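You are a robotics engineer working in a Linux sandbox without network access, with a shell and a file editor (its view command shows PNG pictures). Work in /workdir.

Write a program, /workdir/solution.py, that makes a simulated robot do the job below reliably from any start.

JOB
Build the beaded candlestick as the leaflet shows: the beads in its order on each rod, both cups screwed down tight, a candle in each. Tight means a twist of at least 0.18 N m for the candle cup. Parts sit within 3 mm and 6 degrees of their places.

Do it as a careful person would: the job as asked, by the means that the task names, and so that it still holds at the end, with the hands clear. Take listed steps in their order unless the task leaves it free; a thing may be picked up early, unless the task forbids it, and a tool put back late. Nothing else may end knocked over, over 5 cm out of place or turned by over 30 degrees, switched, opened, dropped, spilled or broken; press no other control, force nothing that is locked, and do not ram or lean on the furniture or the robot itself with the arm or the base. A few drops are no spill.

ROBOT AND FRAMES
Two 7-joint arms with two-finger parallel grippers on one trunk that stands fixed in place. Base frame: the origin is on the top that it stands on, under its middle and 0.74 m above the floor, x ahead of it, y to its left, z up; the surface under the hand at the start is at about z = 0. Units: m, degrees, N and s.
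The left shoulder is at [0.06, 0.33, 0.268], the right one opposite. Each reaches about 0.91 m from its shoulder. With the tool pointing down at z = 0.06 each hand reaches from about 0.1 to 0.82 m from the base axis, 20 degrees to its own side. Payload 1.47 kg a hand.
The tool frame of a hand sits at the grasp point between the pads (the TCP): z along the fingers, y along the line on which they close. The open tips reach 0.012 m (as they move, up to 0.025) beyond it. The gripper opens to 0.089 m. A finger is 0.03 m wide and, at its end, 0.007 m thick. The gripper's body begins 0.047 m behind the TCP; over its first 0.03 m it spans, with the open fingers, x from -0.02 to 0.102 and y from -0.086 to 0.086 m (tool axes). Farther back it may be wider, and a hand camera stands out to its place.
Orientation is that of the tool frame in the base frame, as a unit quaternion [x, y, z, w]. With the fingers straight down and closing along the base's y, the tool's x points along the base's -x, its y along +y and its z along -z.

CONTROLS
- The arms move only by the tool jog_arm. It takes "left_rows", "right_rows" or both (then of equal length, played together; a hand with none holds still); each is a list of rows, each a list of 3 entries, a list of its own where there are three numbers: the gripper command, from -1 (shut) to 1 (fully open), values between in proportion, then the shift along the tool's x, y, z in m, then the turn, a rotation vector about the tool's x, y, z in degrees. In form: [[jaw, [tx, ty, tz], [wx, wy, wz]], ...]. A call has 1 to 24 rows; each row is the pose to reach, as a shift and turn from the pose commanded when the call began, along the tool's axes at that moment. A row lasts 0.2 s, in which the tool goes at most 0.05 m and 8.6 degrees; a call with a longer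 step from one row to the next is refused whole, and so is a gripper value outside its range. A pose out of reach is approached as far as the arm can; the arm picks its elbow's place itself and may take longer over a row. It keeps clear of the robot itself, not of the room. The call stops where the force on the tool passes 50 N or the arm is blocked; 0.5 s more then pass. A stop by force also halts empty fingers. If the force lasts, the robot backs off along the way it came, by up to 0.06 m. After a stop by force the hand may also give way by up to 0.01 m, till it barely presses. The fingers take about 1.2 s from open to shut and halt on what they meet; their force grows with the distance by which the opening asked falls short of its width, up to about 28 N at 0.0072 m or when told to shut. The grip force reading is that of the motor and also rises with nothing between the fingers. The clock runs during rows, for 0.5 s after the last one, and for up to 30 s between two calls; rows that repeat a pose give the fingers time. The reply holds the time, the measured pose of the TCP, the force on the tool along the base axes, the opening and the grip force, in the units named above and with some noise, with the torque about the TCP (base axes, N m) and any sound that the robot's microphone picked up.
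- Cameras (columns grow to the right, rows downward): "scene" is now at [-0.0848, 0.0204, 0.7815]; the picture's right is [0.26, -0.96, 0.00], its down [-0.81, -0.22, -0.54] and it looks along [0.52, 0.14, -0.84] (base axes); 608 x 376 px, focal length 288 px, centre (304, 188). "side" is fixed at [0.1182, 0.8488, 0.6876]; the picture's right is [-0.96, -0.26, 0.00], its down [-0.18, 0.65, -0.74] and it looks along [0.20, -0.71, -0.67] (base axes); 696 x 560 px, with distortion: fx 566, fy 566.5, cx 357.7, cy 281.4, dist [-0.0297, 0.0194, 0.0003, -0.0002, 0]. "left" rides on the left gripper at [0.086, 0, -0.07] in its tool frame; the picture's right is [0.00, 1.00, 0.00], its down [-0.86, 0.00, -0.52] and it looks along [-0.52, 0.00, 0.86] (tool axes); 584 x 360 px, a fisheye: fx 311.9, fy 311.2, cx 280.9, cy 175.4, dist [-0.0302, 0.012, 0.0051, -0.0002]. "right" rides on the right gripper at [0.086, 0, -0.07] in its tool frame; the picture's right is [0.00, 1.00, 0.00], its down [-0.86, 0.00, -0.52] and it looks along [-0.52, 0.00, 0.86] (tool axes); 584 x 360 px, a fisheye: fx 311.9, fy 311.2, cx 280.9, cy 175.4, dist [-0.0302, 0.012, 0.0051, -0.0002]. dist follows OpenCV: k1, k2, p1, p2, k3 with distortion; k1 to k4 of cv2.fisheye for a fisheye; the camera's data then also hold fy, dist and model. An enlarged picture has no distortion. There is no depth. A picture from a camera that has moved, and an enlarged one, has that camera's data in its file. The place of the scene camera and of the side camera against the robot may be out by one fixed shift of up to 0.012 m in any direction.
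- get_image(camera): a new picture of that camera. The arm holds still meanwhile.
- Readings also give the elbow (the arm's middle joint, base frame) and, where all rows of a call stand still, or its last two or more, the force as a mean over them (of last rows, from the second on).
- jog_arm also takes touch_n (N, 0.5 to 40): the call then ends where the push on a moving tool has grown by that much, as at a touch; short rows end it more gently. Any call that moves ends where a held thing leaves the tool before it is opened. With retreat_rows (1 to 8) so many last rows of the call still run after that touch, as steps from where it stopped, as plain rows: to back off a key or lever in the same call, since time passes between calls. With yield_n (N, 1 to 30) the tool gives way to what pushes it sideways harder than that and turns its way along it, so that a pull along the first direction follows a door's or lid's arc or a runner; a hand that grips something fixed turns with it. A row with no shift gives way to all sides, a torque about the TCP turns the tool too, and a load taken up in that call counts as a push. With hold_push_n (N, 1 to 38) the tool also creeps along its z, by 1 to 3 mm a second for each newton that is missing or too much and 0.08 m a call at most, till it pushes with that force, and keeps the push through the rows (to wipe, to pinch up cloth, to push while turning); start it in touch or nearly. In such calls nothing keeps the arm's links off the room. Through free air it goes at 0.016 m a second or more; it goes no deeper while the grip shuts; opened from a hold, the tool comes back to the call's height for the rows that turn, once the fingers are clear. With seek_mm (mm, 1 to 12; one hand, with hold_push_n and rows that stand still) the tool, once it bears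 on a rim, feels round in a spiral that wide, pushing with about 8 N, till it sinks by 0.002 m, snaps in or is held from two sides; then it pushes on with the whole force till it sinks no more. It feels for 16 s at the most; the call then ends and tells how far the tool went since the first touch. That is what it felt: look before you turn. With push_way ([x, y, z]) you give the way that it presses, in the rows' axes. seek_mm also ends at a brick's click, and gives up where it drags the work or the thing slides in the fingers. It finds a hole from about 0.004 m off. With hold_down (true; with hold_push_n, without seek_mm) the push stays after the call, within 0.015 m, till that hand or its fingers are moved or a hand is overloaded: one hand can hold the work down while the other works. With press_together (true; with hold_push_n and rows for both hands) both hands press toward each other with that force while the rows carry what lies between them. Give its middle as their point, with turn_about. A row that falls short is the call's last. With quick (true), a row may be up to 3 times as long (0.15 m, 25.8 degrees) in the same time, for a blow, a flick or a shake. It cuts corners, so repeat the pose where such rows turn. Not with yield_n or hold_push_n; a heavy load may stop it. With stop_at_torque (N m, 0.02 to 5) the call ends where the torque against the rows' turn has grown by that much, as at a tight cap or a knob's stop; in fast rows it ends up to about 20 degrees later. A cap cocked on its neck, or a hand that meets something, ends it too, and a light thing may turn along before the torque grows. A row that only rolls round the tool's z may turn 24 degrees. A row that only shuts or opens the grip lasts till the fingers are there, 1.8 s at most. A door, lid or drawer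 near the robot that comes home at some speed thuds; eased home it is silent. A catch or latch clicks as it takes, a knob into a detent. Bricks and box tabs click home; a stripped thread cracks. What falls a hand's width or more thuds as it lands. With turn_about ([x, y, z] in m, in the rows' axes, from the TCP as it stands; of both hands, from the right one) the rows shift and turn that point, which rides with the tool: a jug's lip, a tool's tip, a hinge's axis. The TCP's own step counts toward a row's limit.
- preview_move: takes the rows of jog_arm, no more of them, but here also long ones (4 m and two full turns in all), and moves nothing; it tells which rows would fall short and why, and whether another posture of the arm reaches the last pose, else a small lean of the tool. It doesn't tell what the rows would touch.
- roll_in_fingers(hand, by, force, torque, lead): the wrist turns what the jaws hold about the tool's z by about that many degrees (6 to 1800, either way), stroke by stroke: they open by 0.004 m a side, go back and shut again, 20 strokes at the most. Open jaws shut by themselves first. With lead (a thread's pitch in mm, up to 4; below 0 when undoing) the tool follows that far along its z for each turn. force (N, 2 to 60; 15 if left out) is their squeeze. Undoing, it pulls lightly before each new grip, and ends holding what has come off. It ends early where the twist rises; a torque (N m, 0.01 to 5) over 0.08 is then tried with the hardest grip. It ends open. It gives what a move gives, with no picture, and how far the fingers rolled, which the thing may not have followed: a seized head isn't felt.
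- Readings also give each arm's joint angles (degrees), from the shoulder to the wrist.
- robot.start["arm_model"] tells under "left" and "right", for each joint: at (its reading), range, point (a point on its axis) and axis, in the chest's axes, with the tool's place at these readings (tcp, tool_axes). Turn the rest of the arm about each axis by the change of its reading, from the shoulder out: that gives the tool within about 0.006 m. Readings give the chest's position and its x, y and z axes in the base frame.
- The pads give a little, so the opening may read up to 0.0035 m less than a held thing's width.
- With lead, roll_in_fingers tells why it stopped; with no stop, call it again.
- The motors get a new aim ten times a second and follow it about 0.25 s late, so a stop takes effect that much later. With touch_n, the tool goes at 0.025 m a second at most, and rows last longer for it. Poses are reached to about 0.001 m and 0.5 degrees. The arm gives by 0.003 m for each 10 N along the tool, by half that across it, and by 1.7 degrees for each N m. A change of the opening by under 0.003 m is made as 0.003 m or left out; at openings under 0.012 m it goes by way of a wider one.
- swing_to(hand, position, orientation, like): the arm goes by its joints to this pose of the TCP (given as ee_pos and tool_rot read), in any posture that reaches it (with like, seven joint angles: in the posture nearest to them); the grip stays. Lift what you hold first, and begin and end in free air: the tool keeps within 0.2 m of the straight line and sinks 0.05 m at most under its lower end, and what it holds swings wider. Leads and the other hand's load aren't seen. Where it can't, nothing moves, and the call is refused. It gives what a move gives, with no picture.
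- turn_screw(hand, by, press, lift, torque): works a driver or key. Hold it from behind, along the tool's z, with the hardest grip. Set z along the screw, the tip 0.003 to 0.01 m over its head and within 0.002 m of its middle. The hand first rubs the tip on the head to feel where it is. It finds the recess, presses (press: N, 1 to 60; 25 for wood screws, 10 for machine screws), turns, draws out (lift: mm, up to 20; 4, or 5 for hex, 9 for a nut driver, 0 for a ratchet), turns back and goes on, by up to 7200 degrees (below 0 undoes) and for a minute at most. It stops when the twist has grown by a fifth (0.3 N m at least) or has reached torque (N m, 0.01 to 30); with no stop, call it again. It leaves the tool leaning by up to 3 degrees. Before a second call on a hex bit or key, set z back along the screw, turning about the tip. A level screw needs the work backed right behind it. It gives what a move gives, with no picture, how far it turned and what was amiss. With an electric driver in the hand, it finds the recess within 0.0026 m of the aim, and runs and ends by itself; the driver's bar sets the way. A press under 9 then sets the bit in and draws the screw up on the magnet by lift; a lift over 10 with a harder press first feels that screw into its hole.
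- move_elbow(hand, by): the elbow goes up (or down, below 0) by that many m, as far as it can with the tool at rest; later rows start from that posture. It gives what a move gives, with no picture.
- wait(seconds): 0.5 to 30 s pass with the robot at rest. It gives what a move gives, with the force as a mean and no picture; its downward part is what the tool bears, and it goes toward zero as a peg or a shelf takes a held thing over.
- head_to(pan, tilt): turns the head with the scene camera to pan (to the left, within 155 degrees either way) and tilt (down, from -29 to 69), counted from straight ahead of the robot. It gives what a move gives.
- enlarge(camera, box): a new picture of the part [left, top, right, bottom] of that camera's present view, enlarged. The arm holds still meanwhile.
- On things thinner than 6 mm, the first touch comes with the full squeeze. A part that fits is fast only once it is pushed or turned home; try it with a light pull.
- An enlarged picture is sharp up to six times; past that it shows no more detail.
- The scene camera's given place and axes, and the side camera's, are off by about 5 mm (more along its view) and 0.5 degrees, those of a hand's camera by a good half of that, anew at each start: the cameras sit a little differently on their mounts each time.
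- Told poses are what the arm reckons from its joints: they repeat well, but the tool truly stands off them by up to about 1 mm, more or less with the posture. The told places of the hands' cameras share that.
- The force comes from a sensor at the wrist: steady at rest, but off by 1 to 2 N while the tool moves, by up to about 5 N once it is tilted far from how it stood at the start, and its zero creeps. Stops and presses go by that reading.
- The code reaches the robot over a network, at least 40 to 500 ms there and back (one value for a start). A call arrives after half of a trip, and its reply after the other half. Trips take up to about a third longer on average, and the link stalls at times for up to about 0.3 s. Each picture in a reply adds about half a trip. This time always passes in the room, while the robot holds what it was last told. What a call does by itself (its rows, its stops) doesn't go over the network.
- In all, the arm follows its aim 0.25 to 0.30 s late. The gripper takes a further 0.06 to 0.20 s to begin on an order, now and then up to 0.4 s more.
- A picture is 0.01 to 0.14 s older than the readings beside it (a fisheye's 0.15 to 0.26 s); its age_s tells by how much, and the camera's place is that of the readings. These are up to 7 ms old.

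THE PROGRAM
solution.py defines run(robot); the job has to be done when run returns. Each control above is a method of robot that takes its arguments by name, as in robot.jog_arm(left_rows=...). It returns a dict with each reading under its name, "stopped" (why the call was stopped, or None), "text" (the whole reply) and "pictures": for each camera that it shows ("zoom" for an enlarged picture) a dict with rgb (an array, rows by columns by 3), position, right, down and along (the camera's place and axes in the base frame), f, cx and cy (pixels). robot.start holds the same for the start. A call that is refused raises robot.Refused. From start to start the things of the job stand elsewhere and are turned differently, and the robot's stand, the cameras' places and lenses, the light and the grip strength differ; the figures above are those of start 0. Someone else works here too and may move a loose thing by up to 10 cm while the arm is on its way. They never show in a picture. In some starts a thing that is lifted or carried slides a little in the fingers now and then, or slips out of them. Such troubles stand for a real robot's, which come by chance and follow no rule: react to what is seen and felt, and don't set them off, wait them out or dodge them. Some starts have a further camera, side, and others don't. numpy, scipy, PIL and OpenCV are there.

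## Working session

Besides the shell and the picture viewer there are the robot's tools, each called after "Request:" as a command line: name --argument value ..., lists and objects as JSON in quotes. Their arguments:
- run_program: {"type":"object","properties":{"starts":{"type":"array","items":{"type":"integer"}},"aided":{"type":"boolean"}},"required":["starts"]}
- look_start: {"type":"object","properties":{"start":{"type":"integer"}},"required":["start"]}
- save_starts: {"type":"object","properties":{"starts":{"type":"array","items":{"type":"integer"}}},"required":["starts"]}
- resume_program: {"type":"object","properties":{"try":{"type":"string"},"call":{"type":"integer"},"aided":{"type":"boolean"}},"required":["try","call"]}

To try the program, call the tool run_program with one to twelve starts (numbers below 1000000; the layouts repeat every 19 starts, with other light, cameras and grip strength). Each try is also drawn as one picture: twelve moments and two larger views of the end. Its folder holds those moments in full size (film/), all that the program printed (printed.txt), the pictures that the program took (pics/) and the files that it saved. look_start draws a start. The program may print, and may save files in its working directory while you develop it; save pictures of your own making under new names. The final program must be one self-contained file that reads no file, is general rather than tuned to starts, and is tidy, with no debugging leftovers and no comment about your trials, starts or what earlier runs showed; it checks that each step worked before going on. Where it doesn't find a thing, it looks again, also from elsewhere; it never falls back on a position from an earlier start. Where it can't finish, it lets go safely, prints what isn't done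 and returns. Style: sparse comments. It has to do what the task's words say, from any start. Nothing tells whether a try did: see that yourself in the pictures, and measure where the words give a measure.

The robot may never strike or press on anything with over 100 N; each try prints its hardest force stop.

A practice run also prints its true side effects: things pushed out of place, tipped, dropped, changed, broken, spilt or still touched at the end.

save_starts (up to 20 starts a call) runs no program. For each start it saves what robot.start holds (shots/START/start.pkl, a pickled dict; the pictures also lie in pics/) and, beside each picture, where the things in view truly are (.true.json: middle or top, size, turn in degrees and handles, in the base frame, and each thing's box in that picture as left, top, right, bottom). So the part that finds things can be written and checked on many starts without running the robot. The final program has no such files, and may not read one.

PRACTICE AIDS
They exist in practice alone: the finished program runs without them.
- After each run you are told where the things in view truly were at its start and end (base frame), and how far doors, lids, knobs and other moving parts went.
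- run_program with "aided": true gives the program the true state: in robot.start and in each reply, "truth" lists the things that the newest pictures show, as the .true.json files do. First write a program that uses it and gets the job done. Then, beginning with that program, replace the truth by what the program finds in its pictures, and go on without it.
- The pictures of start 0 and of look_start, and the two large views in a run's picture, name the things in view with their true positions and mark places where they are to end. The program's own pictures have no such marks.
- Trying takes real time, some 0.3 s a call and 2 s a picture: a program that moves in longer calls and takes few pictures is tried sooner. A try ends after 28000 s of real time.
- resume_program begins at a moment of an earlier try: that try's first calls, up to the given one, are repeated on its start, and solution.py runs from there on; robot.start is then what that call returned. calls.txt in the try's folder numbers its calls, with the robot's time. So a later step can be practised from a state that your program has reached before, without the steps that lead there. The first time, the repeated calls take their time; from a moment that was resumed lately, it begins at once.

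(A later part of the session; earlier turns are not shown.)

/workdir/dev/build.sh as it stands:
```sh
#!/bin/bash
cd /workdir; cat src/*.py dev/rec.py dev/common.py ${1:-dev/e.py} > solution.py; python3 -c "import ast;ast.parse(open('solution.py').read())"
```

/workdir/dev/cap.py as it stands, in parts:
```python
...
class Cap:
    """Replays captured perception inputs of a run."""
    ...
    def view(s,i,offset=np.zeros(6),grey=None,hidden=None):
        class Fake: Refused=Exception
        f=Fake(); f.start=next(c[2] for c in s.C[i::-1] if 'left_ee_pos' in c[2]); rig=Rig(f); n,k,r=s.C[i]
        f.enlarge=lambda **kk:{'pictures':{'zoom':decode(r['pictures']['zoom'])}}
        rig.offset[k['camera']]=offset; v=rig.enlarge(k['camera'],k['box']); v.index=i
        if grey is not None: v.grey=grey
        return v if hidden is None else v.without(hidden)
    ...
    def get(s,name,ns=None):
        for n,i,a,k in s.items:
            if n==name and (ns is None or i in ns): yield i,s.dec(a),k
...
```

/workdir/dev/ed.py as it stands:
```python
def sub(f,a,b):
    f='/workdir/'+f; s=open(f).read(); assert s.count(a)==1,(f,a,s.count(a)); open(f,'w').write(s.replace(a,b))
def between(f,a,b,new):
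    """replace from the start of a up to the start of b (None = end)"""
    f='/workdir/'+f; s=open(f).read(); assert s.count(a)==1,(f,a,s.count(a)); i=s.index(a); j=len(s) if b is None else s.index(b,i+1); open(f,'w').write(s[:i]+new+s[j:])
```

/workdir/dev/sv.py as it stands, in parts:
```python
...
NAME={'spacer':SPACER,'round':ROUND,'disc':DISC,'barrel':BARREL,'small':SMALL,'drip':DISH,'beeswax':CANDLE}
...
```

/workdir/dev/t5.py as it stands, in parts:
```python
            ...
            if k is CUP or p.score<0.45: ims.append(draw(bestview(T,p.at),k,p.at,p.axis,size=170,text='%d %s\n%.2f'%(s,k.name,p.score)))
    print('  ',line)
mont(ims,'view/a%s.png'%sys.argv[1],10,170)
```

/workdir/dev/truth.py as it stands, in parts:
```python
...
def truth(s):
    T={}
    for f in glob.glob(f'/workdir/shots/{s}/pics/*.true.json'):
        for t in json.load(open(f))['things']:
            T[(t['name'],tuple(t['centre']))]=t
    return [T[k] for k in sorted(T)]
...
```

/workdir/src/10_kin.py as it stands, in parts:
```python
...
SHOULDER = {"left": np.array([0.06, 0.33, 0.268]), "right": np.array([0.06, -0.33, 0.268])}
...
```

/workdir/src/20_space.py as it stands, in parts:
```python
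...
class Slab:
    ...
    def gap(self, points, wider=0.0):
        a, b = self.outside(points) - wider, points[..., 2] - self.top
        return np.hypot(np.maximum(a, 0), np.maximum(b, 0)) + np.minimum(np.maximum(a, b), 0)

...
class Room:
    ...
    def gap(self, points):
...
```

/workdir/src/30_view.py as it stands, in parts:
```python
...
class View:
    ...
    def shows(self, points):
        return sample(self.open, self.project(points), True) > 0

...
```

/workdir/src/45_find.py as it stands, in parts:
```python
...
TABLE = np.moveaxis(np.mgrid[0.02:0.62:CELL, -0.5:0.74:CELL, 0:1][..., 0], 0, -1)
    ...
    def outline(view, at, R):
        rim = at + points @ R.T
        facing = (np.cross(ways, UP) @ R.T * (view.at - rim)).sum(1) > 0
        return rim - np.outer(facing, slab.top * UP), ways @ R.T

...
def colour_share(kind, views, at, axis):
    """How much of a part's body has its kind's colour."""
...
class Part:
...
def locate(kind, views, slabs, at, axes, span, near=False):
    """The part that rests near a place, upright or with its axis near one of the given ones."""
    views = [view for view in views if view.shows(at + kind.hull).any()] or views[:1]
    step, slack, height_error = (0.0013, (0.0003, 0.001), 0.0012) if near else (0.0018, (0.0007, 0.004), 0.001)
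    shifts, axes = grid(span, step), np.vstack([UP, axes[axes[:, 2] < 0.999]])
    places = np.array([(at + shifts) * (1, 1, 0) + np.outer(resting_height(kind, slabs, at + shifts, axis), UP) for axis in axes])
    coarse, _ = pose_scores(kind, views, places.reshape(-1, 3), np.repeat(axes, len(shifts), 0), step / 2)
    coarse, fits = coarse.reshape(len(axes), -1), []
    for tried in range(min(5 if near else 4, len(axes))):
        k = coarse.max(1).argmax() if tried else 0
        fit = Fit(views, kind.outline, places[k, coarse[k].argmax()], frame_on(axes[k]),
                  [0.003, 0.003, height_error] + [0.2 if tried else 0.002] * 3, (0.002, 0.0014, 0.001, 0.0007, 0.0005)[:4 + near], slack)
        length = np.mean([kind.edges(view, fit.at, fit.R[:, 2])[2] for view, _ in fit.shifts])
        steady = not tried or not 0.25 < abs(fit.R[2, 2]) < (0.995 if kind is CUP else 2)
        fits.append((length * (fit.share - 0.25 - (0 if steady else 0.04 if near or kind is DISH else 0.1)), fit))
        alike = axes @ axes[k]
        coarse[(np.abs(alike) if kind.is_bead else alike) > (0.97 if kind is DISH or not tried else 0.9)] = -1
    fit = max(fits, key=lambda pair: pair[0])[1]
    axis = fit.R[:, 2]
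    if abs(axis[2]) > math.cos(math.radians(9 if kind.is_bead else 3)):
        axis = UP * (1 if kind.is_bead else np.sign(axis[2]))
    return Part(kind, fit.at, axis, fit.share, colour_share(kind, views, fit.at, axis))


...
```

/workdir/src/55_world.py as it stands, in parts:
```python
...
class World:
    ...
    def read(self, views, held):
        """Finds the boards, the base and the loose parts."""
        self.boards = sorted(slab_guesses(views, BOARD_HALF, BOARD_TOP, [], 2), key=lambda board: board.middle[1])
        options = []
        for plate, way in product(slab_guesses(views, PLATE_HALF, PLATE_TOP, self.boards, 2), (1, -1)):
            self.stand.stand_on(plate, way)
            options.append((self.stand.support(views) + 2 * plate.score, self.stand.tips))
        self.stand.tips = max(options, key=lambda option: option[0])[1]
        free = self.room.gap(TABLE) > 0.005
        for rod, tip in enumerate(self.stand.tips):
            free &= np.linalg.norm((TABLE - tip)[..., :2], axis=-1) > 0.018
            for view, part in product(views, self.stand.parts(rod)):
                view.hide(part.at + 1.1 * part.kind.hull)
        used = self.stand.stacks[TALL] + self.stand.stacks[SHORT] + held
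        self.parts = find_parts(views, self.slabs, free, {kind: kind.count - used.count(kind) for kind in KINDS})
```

View /workdir/view/a.png

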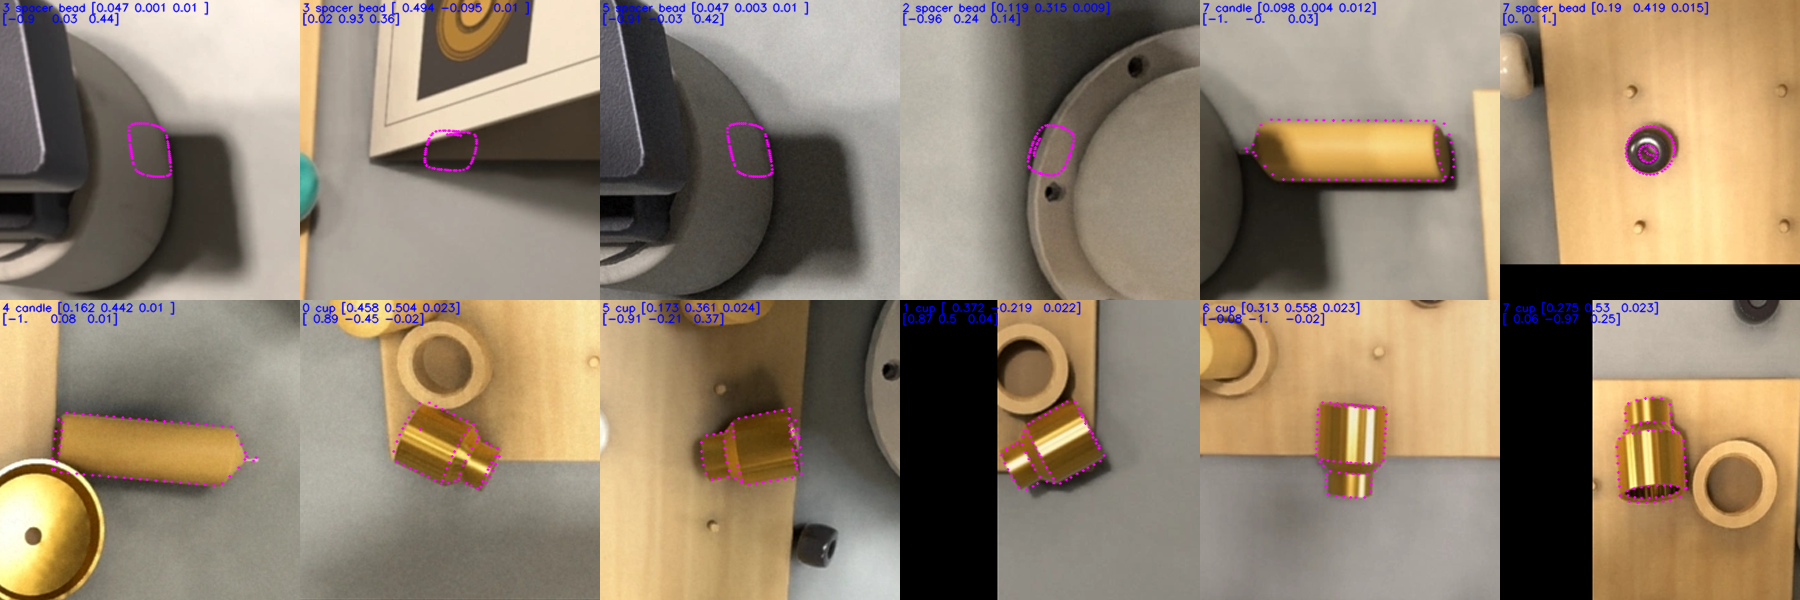

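```bash
cd /workdir/dev; python3 - <<'EOF'
from ed import *
sub('src/45_find.py','''    return Part(kind, fit.at, axis, fit.share, colour_share(kind, views, fit.at, axis))
''','''    shown = max(view.shows(kind.outline(view, fit.at, fit.R)[0]).mean() for view in views)
    return Part(kind, fit.at, axis, fit.share * min(shown + 0.2, 1), colour_share(kind, views, fit.at, axis))
''')
sub('src/55_world.py','''        free = self.room.gap(TABLE) > 0.005
''','''        free = self.room.gap(TABLE) > 0.005
        for foot in ((0, 0, 0), *SHOULDER.values()):
            free &= np.linalg.norm((TABLE - foot)[..., :2], axis=-1) > 0.066
''')
s=open('t5.py').read()
s=s.replace("print('  ',line)","print('  ',line)\n    print('   missed',[(t['name'],t['centre']) for t in truth(s) if NAME.get(t['name'].split()[0]) and not any(np.linalg.norm(p.at-t['centre'])<0.012 for p in w.parts)])")
open('t5.py','w').write(s)
EOF
cd ..; python3 dev/t5.py 0 1 2 3 4 > /tmp/a.txt 2>&1 & python3 dev/t5.py 5 6 7 8 9 > /tmp/b.txt 2>&1; wait; cat /tmp/a.txt /tmp/b.txt | grep -v "walls\|tall"
```

```text
    | roun 0.70 0.56 0.51 | smal 0.58 0.53 | barr 0.61 0.60 | spac 0.68 0.57 0.54 0.48? | disc 0.87 0.86 0.68 | dish 0.62? 0.57 | cup 0.50? 0.41? | cand 0.74 0.65?
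   missed []
    | roun 0.74 0.73 0.68 | smal 0.80 0.63 | barr 0.72 0.62 | spac 0.75 0.64 0.56 0.53? | disc 0.82 0.82 0.71 | dish 0.59 0.57? | cup 0.67? 0.57? | cand 0.73 0.71?
   missed []
    | roun 0.67 0.58 0.52 | smal 0.52 0.49 | barr 0.69 0.67 | spac 0.61 0.58? 0.56 0.53 | disc 0.76 0.72 0.69 | dish 0.71? 0.65 | cup 0.63? 0.51? | cand 0.85? 0.76
   missed []
    | roun 0.64(84) 0.58 0.57 | smal 0.59 0.59 | barr 0.59 0.53 | spac 0.58 0.54? 0.41 0.35(36) | disc 0.84 0.70 0.61 | dish 0.62 0.35? | cup 0.60? 0.44? | cand 0.56 0.54?
   missed []
    | roun 0.68 0.68 0.66 | smal 0.66 0.62 | barr 0.76 0.73 | spac 0.70 0.63? 0.63 0.61 | disc 0.83 0.81 0.76 | dish 0.80 0.69? | cup 0.67? 0.38? | cand 0.78? 0.76
   missed []
    | roun 0.70 0.68 0.61 | smal 0.64 0.59 | barr 0.74 0.68 | spac 0.59 0.56? 0.41(39) 0.41(24) | disc 0.83 0.73 0.73 | dish 0.77 0.66? | cup 0.64? 0.57? | cand 0.81? 0.63
   missed []
    | roun 0.70 0.66 0.64 | smal 0.64 0.58 | barr 0.70 0.62 | spac 0.67 0.57 0.55 0.52? | disc 0.89 0.78 0.74 | dish 0.74? 0.69 | cup 0.63? 0.60? | cand 0.85? 0.55
   missed []
    | roun 0.75 0.66(26) 0.52 | smal 0.60 0.58 | barr 0.74 0.56 | spac 0.60 0.59 0.56 0.53? | disc 0.83 0.80 0.48 | dish 0.69 0.56? | cup 0.71? 0.58? | cand 0.71 0.69?
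   missed []
    | roun 0.72 0.67 0.64 | smal 0.79 0.75 | barr 0.74 0.74 | spac 0.76 0.74 0.65? 0.60 | disc 0.86 0.83 0.82 | dish 0.82 0.63? | cup 0.75? 0.71? | cand 0.68 0.68?
   missed []
    | roun 0.73 0.57 0.52 | smal 0.59 0.55 | barr 0.67 0.67 | spac 0.69 0.58? 0.57 0.48 | disc 0.72 0.68 0.67 | dish 0.79 0.42? | cup 0.65? 0.49? | cand 0.84 0.76?
   missed []
```

```bash
cd /workdir; dev/build.sh; cat dev/e.py | head -3
```

```text
(no output)
```

Request:
run_program --starts '[0,8]' --aided true

```text
start 0: the program ran to its end; ended at 1848 s after 855 calls; force stops 0; side effects: none; picture: runs/019_start0/film.png
truly, at the start (base frame, m): candlestick base middle [0.345, 0.081, 0.086], turned -11.0 degrees; spacer bead middle [0.335, 0.394, 0.015], turned -90.0 degrees; round bead middle [0.31, -0.084, 0.021], turned 176.0 degrees; disc bead middle [0.282, 0.374, 0.006], turned -123.0 degrees; barrel bead middle [0.308, -0.03, 0.023], turned -108.0 degrees; disc bead middle [0.47, 0.341, 0.015], turned 117.0 degrees; round bead middle [0.438, -0.062, 0.021], turned 83.0 degrees; small bead middle [0.455, 0.28, 0.019], turned -90.0 degrees; spacer bead middle [0.418, -0.193, 0.015], turned -84.0 degrees; drip dish middle [0.324, 0.508, 0.014], turned -54.0 degrees; beeswax candle middle [0.471, 0.442, 0.047], turned -79.0 degrees; spacer bead middle [0.324, 0.32, 0.015], turned 2.0 degrees; barrel bead middle [0.367, -0.11, 0.023], turned 93.0 degrees; disc bead middle [0.437, 0.396, 0.015], turned 20.0 degrees; small bead middle [0.352, 0.218, 0.01], turned 21.0 degrees; round bead middle [0.428, 0.182, 0.012], turned 80.0 degrees
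truly, at the end (base frame, m): candlestick base middle [0.345, 0.086, 0.086], turned -11.0 degrees; spacer bead middle [0.394, 0.077, 0.023], turned -147.0 degrees; round bead middle [0.296, 0.095, 0.117], turned -131.0 degrees; disc bead middle [0.394, 0.077, 0.063], turned -101.0 degrees; barrel bead middle [0.295, 0.095, 0.079], turned -120.0 degrees; disc bead middle [0.296, 0.095, 0.059], turned 78.0 degrees; round bead middle [0.393, 0.077, 0.1], turned 120.0 degrees; small bead middle [0.296, 0.095, 0.138], turned -126.0 degrees; spacer bead middle [0.296, 0.096, 0.023], turned -76.0 degrees; drip dish middle [0.393, 0.077, 0.129], turned -79.0 degrees; beeswax candle middle [0.471, 0.442, 0.047], turned -79.0 degrees; spacer bead middle [0.295, 0.095, 0.154], turned -25.0 degrees; barrel bead middle [0.394, 0.077, 0.043], turned 96.0 degrees; disc bead middle [0.296, 0.095, 0.099], turned -40.0 degrees; small bead middle [0.393, 0.077, 0.078], turned -15.0 degrees; round bead middle [0.296, 0.096, 0.041], turned 42.0 degrees
Stopped: the cup isn't where it was
tall rod: not done: dish, cup, candle
short rod: not done: tightening the cup, candle
calls 855 t 1847.6 real 1420

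start 8: the program ran to its end; ended at 2775 s after 1009 calls; force stops 0; side effects: none; picture: runs/019_start8/film.png
truly, at the start (base frame, m): candlestick base middle [0.395, 0.154, 0.086], turned -173.0 degrees; spacer bead middle [0.291, 0.461, 0.01], turned -165.0 degrees; round bead middle [0.318, -0.011, 0.021], turned -40.0 degrees; disc bead middle [0.292, 0.308, 0.011], turned 119.0 degrees; barrel bead middle [0.324, -0.064, 0.023], turned 58.0 degrees; disc bead middle [0.426, 0.441, 0.015], turned -51.0 degrees; round bead middle [0.514, -0.125, 0.013], turned 119.0 degrees; small bead middle [0.382, 0.384, 0.019], turned 135.0 degrees; spacer bead middle [0.293, 0.039, 0.006], turned 90.0 degrees; drip dish middle [0.337, 0.518, 0.014], turned -90.0 degrees; beeswax candle middle [0.37, 0.439, 0.047], turned -160.0 degrees; spacer bead middle [0.434, 0.399, 0.015], turned -10.0 degrees; barrel bead middle [0.37, -0.068, 0.023], turned 168.0 degrees; disc bead middle [0.497, 0.474, 0.011], turned -172.0 degrees; small bead middle [0.335, 0.33, 0.019], turned -90.0 degrees; round bead middle [0.384, 0.311, 0.021], turned -9.0 degrees
truly, at the end (base frame, m): candlestick base middle [0.395, 0.157, 0.086], turned -175.0 degrees; spacer bead middle [0.445, 0.16, 0.023], turned -120.0 degrees; round bead middle [0.345, 0.153, 0.1], turned -1.0 degrees; disc bead middle [0.444, 0.161, 0.099], turned -130.0 degrees; barrel bead middle [0.345, 0.153, 0.043], turned 102.0 degrees; disc bead middle [0.346, 0.153, 0.063], turned -123.0 degrees; round bead middle [0.445, 0.161, 0.041], turned -73.0 degrees; small bead middle [0.445, 0.161, 0.138], turned 130.0 degrees; spacer bead middle [0.445, 0.161, 0.154], turned 126.0 degrees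; drip dish middle [0.345, 0.152, 0.129], turned -147.0 degrees; beeswax candle middle [0.37, 0.439, 0.047], turned -160.0 degrees; spacer bead middle [0.345, 0.153, 0.118], turned -22.0 degrees; barrel bead middle [0.444, 0.161, 0.079], turned -171.0 degrees; disc bead middle [0.445, 0.161, 0.059], turned 65.0 degrees; small bead middle [0.345, 0.153, 0.078], turned -126.0 degrees; round bead middle [0.444, 0.161, 0.117], turned 1.0 degrees
Stopped: the cup isn't where it was
tall rod: not done: dish, cup, candle
short rod: not done: tightening the cup, candle
calls 1009 t 2774.9 real 2021
```

```bash
cd /workdir; cat > dev/lg.sh <<'EOF'
#!/bin/bash
# compact log view: lg.sh run [from-call] [to-call]
awk -v a=${2:-0} -v b=${3:-99999} '{n=substr($1,2)+0; if($1!~/^\[[0-9]/||(n>=a&&n<=b)) print}' /workdir/runs/$1/log.txt | sed -E 's/ bead//; s/([0-9]\.[0-9]{2})[0-9]{2}([] ])/\1_\2/g; s/ +/ /g; s/\[ /[/g; s/ \]/]/g' | cut -c1-${W:-200}
EOF
cat > dev/lg.sh <<'EOF'
#!/usr/bin/env python3
import sys,re
run=sys.argv[1]; a=int(sys.argv[2]) if len(sys.argv)>2 else 0; b=int(sys.argv[3]) if len(sys.argv)>3 else 99999; pat=sys.argv[4] if len(sys.argv)>4 else ''
def short(m):
    x=float(m.group(0)); return ('%.1f'%x if abs(x)>=1.5 else '%.3f'%x).rstrip('0').rstrip('.').replace('0.','.',1) if abs(x)<1 else '%.1f'%x
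for l in open(f'/workdir/runs/{run}/log.txt'):
    m=re.match(r'\[(\d+) ',l)
    if m and not a<=int(m.group(1))<=b or not re.search(pat,l): continue
    l=re.sub(r'-?\d+\.\d{3,}',short,l.rstrip()).replace(' bead',''); l=re.sub(' +',' ',l).replace('[ ','[').replace(' ]',']')
    print(re.sub(r'^\[(\d+) \d+s\]',r'\1',l)[:220])
EOF
chmod +x dev/lg.sh; dev/lg.sh 019_start0 0 520 | grep -v "^[0-9]* down\|grip 0"
```

```text
56 survey tips [array([.296, .092, .172]), array([.394, .073, .136])] 20 weak []
56 grasp spacer left at [.419 -.192 .015] [0. 0. 1.] cost 1.89 z [0. 0. -1.] True
64 seen spacer [.417 -.191 .014] [0. 0. 1.] d [-1.5 .931 -.746] edges 0.74 colour 0.88
67 grip .018 [-0.1 0.5 -0.1]
71 held across 0.4 along -3.1 turn 0
71 aim hold [.375 .052 20.3] [.047 -.009 -.999] 0.59 mouth [.295 .092 .172] [-.769 -.32 .444] 0.65
73 held across 0.4 along -2.2 turn -6
73 aim hold [.384 -.032 20.3] [.066 .001 -.998] 0.55 mouth [.295 .092 .172] [-.561 .033 -.138] 0.67
76 enter False [-.366 .102 7.5] [0.6 0.2 0.5]
77 lower False [-.593 .147 67.7] [0.2 -0.1 0.3] fall .087
78 TEXT heard: thud
81 confirm [-.097 1.7 -.318] 0.50 0.84
81 grasp spacer left at [.333 .395 .015] [0. 0. 1.] cost 1.89 z [0. 0. -1.] True
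87 seen spacer [.335 .395 .014] [0. 0. 1.] d [1.6 -.609 -1.1] edges 0.72 colour 0.93
90 grip .018 [-0.4 0.7 0.4]
94 held across -0.1 along -2.6 turn 0
94 aim hold [.17 .049 20.0] [.038 -.001 -.999] 0.57 mouth [.393 .072 .136] [-.646 -.833 -.14] 0.48
96 held across -0.1 along -1.9 turn -6
96 aim hold [.175 -.051 20.0] [.093 -.009 -.996] 0.54 mouth [.393 .072 .135] [-.507 -1.0 -.86] 0.65
99 enter False [-.367 .328 8.3] [0.2 0. 0.2]
100 lower False [-.338 .308 67.9] [0.3 -0.1 0.1] fall .05
104 confirm [.001 1.6 .069] 0.54 0.83
104 grasp round left at [.425 .184 .012] [0. 0. 1.] cost 0.72 z [-.224 .837 -0.5] True
113 seen round [.426 .183 .012] [0. 0. 1.] d [.911 -.285 .172] edges 0.78 colour 0.93
118 grip .028 [-0.3 0.3 0.3]
123 held across -1.5 along 0.3 turn 0
123 aim hold [-8.7 .051 15.0] [.873 .001 -.488] 0.52 mouth [.295 .093 .172] [.493 .535 .402] 0.57
125 held across -1.4 along 2.7 turn 0
125 aim hold [-8.6 .154 15.1] [.866 .002 -.5] 0.50 mouth [.295 .093 .172] [.479 .51 .108] 0.65
128 enter False [-.132 .821 8.4] [0. -0.3 0.5]
129 lower False [-.29 .34 141.5] [0.4 -1.9 0.5] fall .002
133 confirm [-.505 1.2 1.6] 0.55 0.73
133 grasp barrel left at [.368 -.108 .023] [0. 0. 1.] cost 0.50 z [-0.5 0. -.866] True
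140 seen barrel [.366 -.108 .023] [0. 0. 1.] d [-2.1 -0.03 .259] edges 0.80 colour 0.87
143 grip .024 [0. -0.3 0.1]
148 held across -0.1 along -1.5 turn 0
148 aim hold [-3.9 .042 15.8] [.511 -.003 -.859] 0.69 mouth [.393 .073 .136] [-.628 .954 .32] 0.70
150 held across -0.1 along -1.4 turn 0
150 aim hold [-3.9 -.067 15.8] [.516 .004 -.857] 0.73 mouth [.393 .073 .136] [-.575 .954 .346] 0.69
153 enter False [-.587 .005 7.9] [0.7 -0.2 0.2]
154 lower False [-.787 .005 106.0] [0.3 0.3 0.1] fall .001
158 confirm [.281 1.6 1.2] 0.58 0.77
158 grasp disc left at [.468 .342 .015] [0. 0. 1.] cost 1.90 z [0. 0. -1.] True
165 seen disc [.469 .343 .015] [0. 0. 1.] d [.971 .495 .427] edges 0.88 colour 0.94
168 grip .025 [-0.3 0.1 0.3]
172 held across -0.3 along 1.1 turn 0
172 aim hold [.166 -.037 19.4] [.023 -.009 -1] 0.53 mouth [.295 .093 .172] [-.032 .734 -.107] 0.64
174 held across -0.3 along 1.0 turn 0
174 aim hold [.177 -.023 19.4] [.028 -.004 -1] 0.63 mouth [.296 .093 .171] [.43 .156 -.922] 0.66
177 enter True [-.267 .458 .352] [-0.9 0.5 0.4]
180 enter False [1.0 -.332 8.4] [-0.4 -0.2 -0.2]
181 lower False [.529 -.232 67.3] [-0.2 -0.2 0.1] fall .051
185 confirm [-.325 .908 1.0] 0.67 0.73
185 grasp disc left at [.28 .375 .006] [0. 0. 1.] cost 1.91 z [0. 0. -1.] True
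192 seen disc [.28 .375 .006] [0. 0. 1.] d [.26 .27 .39] edges 0.85 colour 0.94
195 grip .025 [-0.2 0.4 -0.1]
199 held across -0.1 along 1.1 turn 0
199 aim hold [-3.7 -.026 19.5] [.019 .006 -1] 0.67 mouth [.393 .074 .136] [.506 .785 -.18] 0.57
201 held across -0.1 along 1.3 turn 0
201 aim hold [-3.8 -.033 19.5] [.016 -.005 -1] 0.58 mouth [.393 .074 .135] [.526 .75 -.905] 0.67
204 enter False [.075 -.292 7.5] [-0.4 -1.7 0.6]
205 lower False [.084 .158 70.4] [0. -0.4 -0.4] fall .008
209 confirm [.156 .824 1.2] 0.67 0.73
209 grasp barrel left at [.308 -.028 .023] [0. 0. 1.] cost 0.50 z [.129 .483 -.866] True
216 seen barrel [.307 -.028 .024] [0. 0. 1.] d [-1.2 -.195 .919] edges 0.83 colour 0.89
219 grip .023 [-0.2 0.3 0.6]
223 held across -0.8 along -0.7 turn 0
223 aim hold [-4.5 -.056 14.9] [.512 -.004 -.859] 0.68 mouth [.295 .093 .173] [-.811 .599 .563] 0.63
225 held across -0.7 along -0.9 turn 0
225 aim hold [-4.4 -.001 15.0] [.512 -.007 -.859] 0.70 mouth [.295 .093 .171] [-.846 .501 -.621] 0.67
228 enter False [.191 .206 7.3] [2. -1.3 1.]
229 lower False [-.048 .234 105.4] [0.1 -0.2 1.2] fall .001
233 confirm [-.885 1.1 0.99] 0.60 0.73
233 grasp small left at [.35 .22 .009] [0. 0. 1.] cost 0.84 z [0. 0. -1.] True
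240 seen small [.351 .22 .009] [0. 0. 1.] d [1.3 -.486 0] edges 0.85 colour 0.93
243 grip .022 [-0.3 0.6 0.4]
247 held across 1.1 along -0.5 turn 0
247 aim hold [.541 .041 16.9] [.019 .003 -1] 0.76 mouth [.393 .075 .136] [-.507 .73 -.042] 0.55
249 held across 1.1 along -0.1 turn 0
249 aim hold [.534 -.021 16.8] [.013 -.019 -1] 0.66 mouth [.393 .075 .135] [-.333 .802 -.565] 0.68
252 enter False [.144 .497 7.8] [-0.2 -0.2 -0.5]
253 lower False [-.156 -.103 65.8] [0.1 0.1 -0.2] fall .001
257 confirm [-.165 1.6 .612] 0.61 0.75
257 grasp disc left at [.435 .397 .015] [0. 0. 1.] cost 1.91 z [0. 0. -1.] True
263 seen disc [.435 .397 .015] [0. 0. 1.] d [-.155 -.508 .19] edges 0.89 colour 0.68
266 grip .025 [-0.5 0.6 0.7]
270 held across 0.6 along -0.0 turn 0
270 aim hold [4.5 -.009 19.8] [.032 .002 -1] 0.68 mouth [.295 .093 .172] [-.342 .216 .412] 0.76
272 held across 0.7 along 0.5 turn 0
272 aim hold [4.6 .036 19.9] [.02 -.018 -1] 0.68 mouth [.294 .094 .172] [-.624 .316 .037] 0.81
275 enter False [-.329 -.486 7.3] [1. -1.8 1.3]
276 lower False [.203 .148 70.8] [0.1 -0.1 -0.3] fall .008
280 confirm [-.326 .794 .836] 0.62 0.71
280 grasp round left at [.439 -.06 .021] [0. 0. 1.] cost 0.72 z [0.75 .433 -0.5] True
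287 seen round [.438 -.06 .022] [0. 0. 1.] d [-1.4 .077 1.25] edges 0.76 colour 0.93
290 grip .028 [-0.4 0.3 1.2]
295 held across -0.7 along 1.8 turn 0
295 aim hold [-7.6 .005 14.9] [.877 -.009 -.481] 0.49 mouth [.393 .076 .136] [-.078 1.27 -.009] 0.51
297 held across 0.0 along -0.1 turn 0
297 aim hold [-7.2 .053 15.4] [.856 .009 -.518] 0.55 mouth [.393 .076 .136] [-.033 1.2 .213] 0.67
300 enter False [-0.19 .194 8.7] [0.4 -0.4 0.]
301 lower False [0.01 -.106 47.0] [0.3 0.1 0.] fall .001
305 confirm [-.682 .778 1.1] 0.45 0.87
305 grasp round left at [.311 -.083 .021] [0. 0. 1.] cost 0.72 z [.837 .224 -0.5] True
312 seen round [.31 -.082 .022] [0. 0. 1.] d [-1.1 .629 .983] edges 0.79 colour 0.95
315 grip .028 [-0.4 0.6 1.1]
320 held across 0.2 along 3.8 turn 0
320 aim hold [-7.4 -.11 15.8] [.858 .009 -.514] 0.48 mouth [.294 .095 .172] [-.037 .998 .485] 0.60
322 held across 0.5 along 0.3 turn 0
322 aim hold [-7.2 .112 16.0] [.857 .003 -.515] 0.52 mouth [.294 .095 .172] [-.046 .95 .377] 0.71
325 enter False [-.262 .124 8.0] [0.3 -0.6 0.1]
326 lower False [.038 -.076 65.3] [1. -2.3 1.] fall .002
330 confirm [-.257 .881 .812] 0.52 0.73
330 grasp spacer left at [.35 -.068 .015] [0. 0. 1.] cost 1.89 z [0. 0. -1.] True
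337 seen spacer [.348 -.068 .015] [0. 0. 1.] d [-1.7 .425 -.056] edges 0.73 colour 0.83
340 grip .019 [-0.2 0.1 0.5]
344 held across 1.4 along -2.7 turn -6
344 aim hold [.772 .06 20.6] [.063 .002 -.998] 0.70 mouth [.392 .077 .136] [-.932 .601 .321] 0.74
346 held across 1.3 along -1.1 turn -6
346 aim hold [.687 .013 20.6] [.079 -.002 -.997] 0.57 mouth [.392 .077 .135] [-1.3 .849 -.684] 0.75
349 enter False [-.181 -.052 7.9] [0.4 -0.4 -0.5]
350 lower False [-.381 .348 23.1] [0.4 -0.4 0.] fall 0
354 confirm [-.3 .943 -1.4] 0.47 0.69
354 grasp small left at [.453 .282 .018] [0. 0. 1.] cost 0.84 z [0. 0. -1.] True
360 seen small [.454 .281 .018] [0. 0. 1.] d [.65 -.589 -.29] edges 0.84 colour 0.92
363 grip .022 [0. 0.1 1.1]
367 held across 0.8 along 0.4 turn 18
367 aim hold [.271 .034 16.5] [-.301 -.003 -.954] 0.51 mouth [.294 .095 .172] [-.455 .186 .136] 0.71
369 held across 0.8 along 0.4 turn 12
369 aim hold [.265 .037 16.5] [-.204 -.002 -.979] 0.51 mouth [.294 .095 .172] [-.317 .264 -.451] 0.72
372 enter False [.291 .635 7.6] [0.2 -1.4 0.5]
373 lower True [.04 .425 11.9] [-1.2 0. -0.2] fall .031
374 lower True [.089 .416 13.2] [-0.2 0.8 -0.2] fall .029
375 lower True [-.221 .567 13.9] [-0.1 0.7 0.2] fall .029
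379 confirm [-1.2 .827 -.089] 0.66 0.82
379 grasp dish left at [.323 .509 .014] [0. 0. 1.] cost 0.91 z [.129 -.483 -.866] True
385 seen dish [.323 .508 .014] [0. 0. 1.] d [.001 -1.3 -.132] edges 0.90 colour 0.70
388 grip .054 [-0.4 0.2 1.]
392 held across 0.9 along -0.3 turn 0
392 aim hold [-1.2 -.001 16.7] [.495 -0 -.869] 0.69 mouth [.391 .076 .136] [-.806 -.422 .397] 0.54
394 held across 0.9 along -0.2 turn 0
394 aim hold [-1.2 -.008 16.7] [.496 .003 -.868] 0.74 mouth [.391 .076 .136] [-.663 -.508 -.054] 0.51
397 enter False [-.222 .205 8.3] [-0.3 0.4 0.1]
398 lower False [-.457 .273 11.4] [-0.3 0. -0.6] fall 0
402 confirm [.173 .722 -.917] 0.70 0.56
402 grasp spacer left at [.322 .322 .015] [0. 0. 1.] cost 1.95 z [0. 0. -1.] True
408 seen spacer [.322 .321 .015] [0. 0. 1.] d [-.318 -.422 .342] edges 0.78 colour 0.83
411 grip .018 [-0.3 0.4 0.5]
415 held across 0.4 along 0.9 turn 12
415 aim hold [-7.3 .273 20.3] [-.182 .001 -.983] 0.32 mouth [.293 .096 .172] [-1.2 .676 .308] 0.71
417 held across 1.2 along -1.9 turn 0
417 aim hold [-6.8 -.039 20.9] [.047 -.008 -.999] 0.63 mouth [.293 .096 .172] [-1.0 1.0 -.174] 0.71
420 enter False [-.512 .296 7.7] [0.1 -1.2 -0.3]
421 lower False [-.312 .696 22.9] [0.6 -1.4 0.2] fall .001
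425 confirm [-.475 .613 -.686] 0.43 0.67
425 grasp cup right at [.404 -.236 .027] [0. 0. 1.] cost 0.21 z [.542 -.542 -.643] True
432 seen cup [.403 -.237 .027] [0. 0. 1.] d [-.927 -1.2 .091] edges 0.80 colour 0.92
435 grip .026 [-0.8 -0.3 0.4]
439 held across 0.6 along -0.2 turn 0
439 aim hold [-9.0 .031 13.9] [.765 .001 -.643] 0.50 mouth [.393 .076 .136] [1.7 -.311 .354] 0.47
441 held across 2.1 along -0.4 turn 6
441 aim hold [-8.0 -.001 15.1] [.7 .002 -.714] 0.58 mouth [.392 .076 .136] [1.4 -.166 -.409] 0.60
444 enter True [.264 -.104 -.827] [0.3 -0.3 1.3]
447 enter True [-.845 -1.2 -.761] [0.3 -0.1 1.3]
450 enter True [-.111 .103 -.524] [0.3 -0.2 1.5]
452 TROUBLE the cup didn't go on
457 held across 0.6 along 0.1 turn 0
457 aim hold [-9.0 .03 14.0] [.767 .003 -.642] 0.69 mouth [.392 .076 .136] [.099 .269 .389] 0.69
459 held across 2.1 along 0.5 turn 6
459 aim hold [-8.0 .082 15.1] [.701 .004 -.714] 0.54 mouth [.392 .077 .137] [-.005 .38 .636] 0.70
462 enter True [-.059 -.218 .322] [0.2 -0.1 1.]
465 enter True [-.059 -.018 .422] [0.3 0.1 0.8]
468 enter True [-.059 -.118 .422] [0.2 0. 1.]
470 TROUBLE the cup didn't go on
474 held across 0.5 along 0.2 turn 0
474 aim hold [-9.1 .014 13.9] [.77 .001 -.638] 0.63 mouth [.392 .077 .137] [.08 .081 .491] 0.69
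476 held across 2.2 along 0.4 turn 6
476 aim hold [-8.0 .087 15.2] [.7 .004 -.714] 0.65 mouth [.392 .077 .137] [0.04 .136 .771] 0.72
479 enter True [.263 -.482 .456] [-0.2 -0.3 1.2]
482 enter True [.141 .455 .459] [-0.1 0.1 1.1]
485 enter True [.266 -.238 .313] [0. 0. 1.1]
487 TROUBLE the cup didn't go on
```

```bash
cd /workdir/dev; cat > t.py <<'EOF'
from cap import *
c=Cap('019_start0')
for i in(367,369,439,441):
    tr=c.C[i][2].get('truth'); print(i,len(tr),[t for t in tr if 'small' in t['name'] or 'cup' in t['name']][:3])
print(c.C[370][2].keys())
EOF
python3 t.py; ./lg.sh 019_start0 520 900 "TROUB|cup|screw|press|roll|twist|stopped|enter|survey" | head -60
```

```text
367 16 [{'name': 'small bead', 'centre': [0.294, 0.094, 0.207], 'size': [0.023, 0.022, 0.019], 'yaw': -127.0, 'tilt': 0, 'foot_top_z': [0.198, 0.217]}, {'name': 'small bead', 'centre': [0.393, 0.076, 0.078], 'size': [0.023, 0.022, 0.019], 'yaw': -14.0, 'tilt': 0, 'foot_top_z': [0.069, 0.088]}]
369 16 [{'name': 'small bead', 'centre': [0.279, 0.152, 0.202], 'size': [0.023, 0.022, 0.019], 'yaw': -127.0, 'tilt': 0, 'foot_top_z': [0.192, 0.211]}, {'name': 'small bead', 'centre': [0.393, 0.076, 0.078], 'size': [0.023, 0.022, 0.019], 'yaw': -14.0, 'tilt': 0, 'foot_top_z': [0.069, 0.088]}]
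439 16 [{'name': 'small bead', 'centre': [0.294, 0.094, 0.138], 'size': [0.023, 0.022, 0.019], 'yaw': -123.0, 'tilt': 0, 'foot_top_z': [0.129, 0.148]}, {'name': 'small bead', 'centre': [0.392, 0.076, 0.078], 'size': [0.023, 0.022, 0.019], 'yaw': -15.0, 'tilt': 0, 'foot_top_z': [0.069, 0.088]}]
441 16 [{'name': 'small bead', 'centre': [0.294, 0.094, 0.138], 'size': [0.023, 0.022, 0.019], 'yaw': -123.0, 'tilt': 0, 'foot_top_z': [0.129, 0.148]}, {'name': 'small bead', 'centre': [0.392, 0.076, 0.078], 'size': [0.023, 0.022, 0.019], 'yaw': -15.0, 'tilt': 0, 'foot_top_z': [0.069, 0.088]}]
dict_keys(['stopped', 'text', 't', 'left_ee_pos', 'left_tool_rot', 'left_contact_force', 'left_wrist_torque', 'left_gripper_width', 'left_finger_force', 'left_joint angles', 'left_elbow', 'right_ee_pos', 'right_tool_rot', 'right_contact_force', 'right_wrist_torque', 'right_gripper_width', 'right_finger_force', 'right_joint angles', 'right_elbow', "left joints allow a turn about the tool's z of", 'chest position', 'chest axes', 'head pan, tilt', 'truth', 'pictures'])
526 survey tips [array([.296, .095, .172]), array([.394 , .076, .136])] 4 weak []
535 enter True [-.408 .667 1.9] [0.5 1.4 1.3]
539 screw right [29.1 10.9 23.6 101.6 -4.7 68.4 -6.] press [.34 .126 .037] [-.121 -.658 -.743] [-6.3 -16.6 -1.5 149.9 42.5 68.8 -42.]
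546 cup [.089 .953 -.152] 0.73
552 pressing [.001 0 -.001] [-2. 1.6 12.6]
553 cup again [.1 .191 -.229] 0.74
555 rolled 1060.0 None [.393 .078 .173] [-2.7 1.9 15.1]
556 rolled 900.0 None [.393 .077 .172] [-2.6 1.6 15.1]
557 stopped roll_in_fingers the twist at the wrist rose to the torque asked for
557 rolled 205.0 the twist at the wrist rose to the torque asked for [.393 .077 .171] [-3.2 2. 15.5]
559 stopped jog_arm stopped in row 3 (right hand): the torque grew by the amount asked; the commanded pose is now t
559 twist -.21 stopped in row 3 (right hand): the torque grew by the amount asked; the commanded pose is now the measured one
561 stopped roll_in_fingers the twist at the wrist rose to the torque asked for
561 rolled 1.0 the twist at the wrist rose to the torque asked for [.393 .078 .172] [-2.9 1.9 15.5]
563 stopped jog_arm stopped in row 3 (right hand): the torque grew by the amount asked; the commanded pose is now t
563 twist -0.24 stopped in row 3 (right hand): the torque grew by the amount asked; the commanded pose is now the measured one
565 stopped roll_in_fingers the twist at the wrist rose to the torque asked for
565 rolled 0.0 the twist at the wrist rose to the torque asked for [.393 .078 .171] [-3. 1.6 15.4]
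567 stopped jog_arm stopped in row 3 (right hand): the torque grew by the amount asked; the commanded pose is now t
567 twist -0.26 stopped in row 3 (right hand): the torque grew by the amount asked; the commanded pose is now the measured one
569 stopped roll_in_fingers the twist at the wrist rose to the torque asked for
569 rolled 1.0 the twist at the wrist rose to the torque asked for [.393 .078 .172] [-2.9 1.4 15.3]
571 stopped jog_arm stopped in row 3 (right hand): the torque grew by the amount asked; the commanded pose is now t
571 twist -.2 stopped in row 3 (right hand): the torque grew by the amount asked; the commanded pose is now the measured one
573 stopped roll_in_fingers the twist at the wrist rose to the torque asked for
573 rolled 0.0 the twist at the wrist rose to the torque asked for [.393 .078 .172] [-2.9 1.5 15.3]
575 stopped jog_arm stopped in row 3 (right hand): the torque grew by the amount asked; the commanded pose is now t
575 twist -.15 stopped in row 3 (right hand): the torque grew by the amount asked; the commanded pose is now the measured one
577 stopped roll_in_fingers the twist at the wrist rose to the torque asked for
577 rolled 0.0 the twist at the wrist rose to the torque asked for [.394 .078 .172] [-2.8 1.5 15.3]
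579 stopped jog_arm stopped in row 3 (right hand): the torque grew by the amount asked; the commanded pose is now t
579 twist -0.18 stopped in row 3 (right hand): the torque grew by the amount asked; the commanded pose is now the measured one
584 TROUBLE the cup didn't get tight
584 screw right [29.8 11.0 22.9 101.4 -4.6 68.5 -6.] press [.339 .127 .037] [-.115 -.659 -.743] [-7.8 -17.1 -.24 150.4 43.0 68.9 -42.]
591 cup [-.095 2.2 -.753] 0.21
591 TROUBLE the cup isn't where it was
630 survey tips [array([.296 , .096, .172]), array([.394, .078, .136])] 4 weak []
630 screw right [29.5 11.2 23.2 101.2 -4.7 68.5 -6.] press [.341 .128 .037] [-.125 -.657 -.743] [-4.6 -16.1 -3.3 149.4 41.9 68.8 -42.]
637 cup [.45 2.9 -.338] 0.26
637 TROUBLE the cup isn't where it was
675 survey tips [array([.296, .098, .172]), array([.395, .079, .136])] 4 weak []
675 screw right [30.3 11.4 22.4 100.9 -4.6 68.6 -6.] press [.341 .129 .037] [-.125 -.657 -.743] [-4.0 -15.9 -4.1 149.3 41.6 68.8 -42.]
682 cup [-.092 1.8 -.174] 0.27
682 TROUBLE the cup isn't where it was
720 survey tips [array([.295 , .096, .172]), array([.393, .077, .136])] 4 weak []
720 screw right [29.5 11.0 23.2 101.5 -4.6 68.5 -6.] press [.34 .127 .037] [-.124 -.657 -.743] [-5.1 -16.3 -2.8 149.6 42.0 68.8 -42.]
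727 cup [-0.35 2.2 -.322] 0.26
727 TROUBLE the cup isn't where it was
765 survey tips [array([.296 , .097, .172]), array([.394, .078, .136])] 4 weak []
765 screw right [29.7 11.2 22.9 101.2 -4.7 68.5 -6.] press [.341 .128 .037] [-.125 -.657 -.743] [-4.6 -16.1 -3.4 149.4 41.8 68.8 -42.]
772 cup [.592 2.8 .077] 0.26
772 TROUBLE the cup isn't where it was
810 survey tips [array([.295, .097, .172]), array([.394, .078 , .136])] 4 weak []
810 screw right [29.9 11.1 22.8 101.3 -4.6 68.5 -6.] press [0.34 .128 .037] [-.125 -.657 -.743] [-4.5 -16.2 -3.5 149.5 41.8 68.8 -42.]
817 cup [1.1 2.8 -.558] 0.26
817 TROUBLE the cup isn't where it was
855 survey tips [array([.296, .096, .172]), array([.395, .077, .136])] 4 weak []
```

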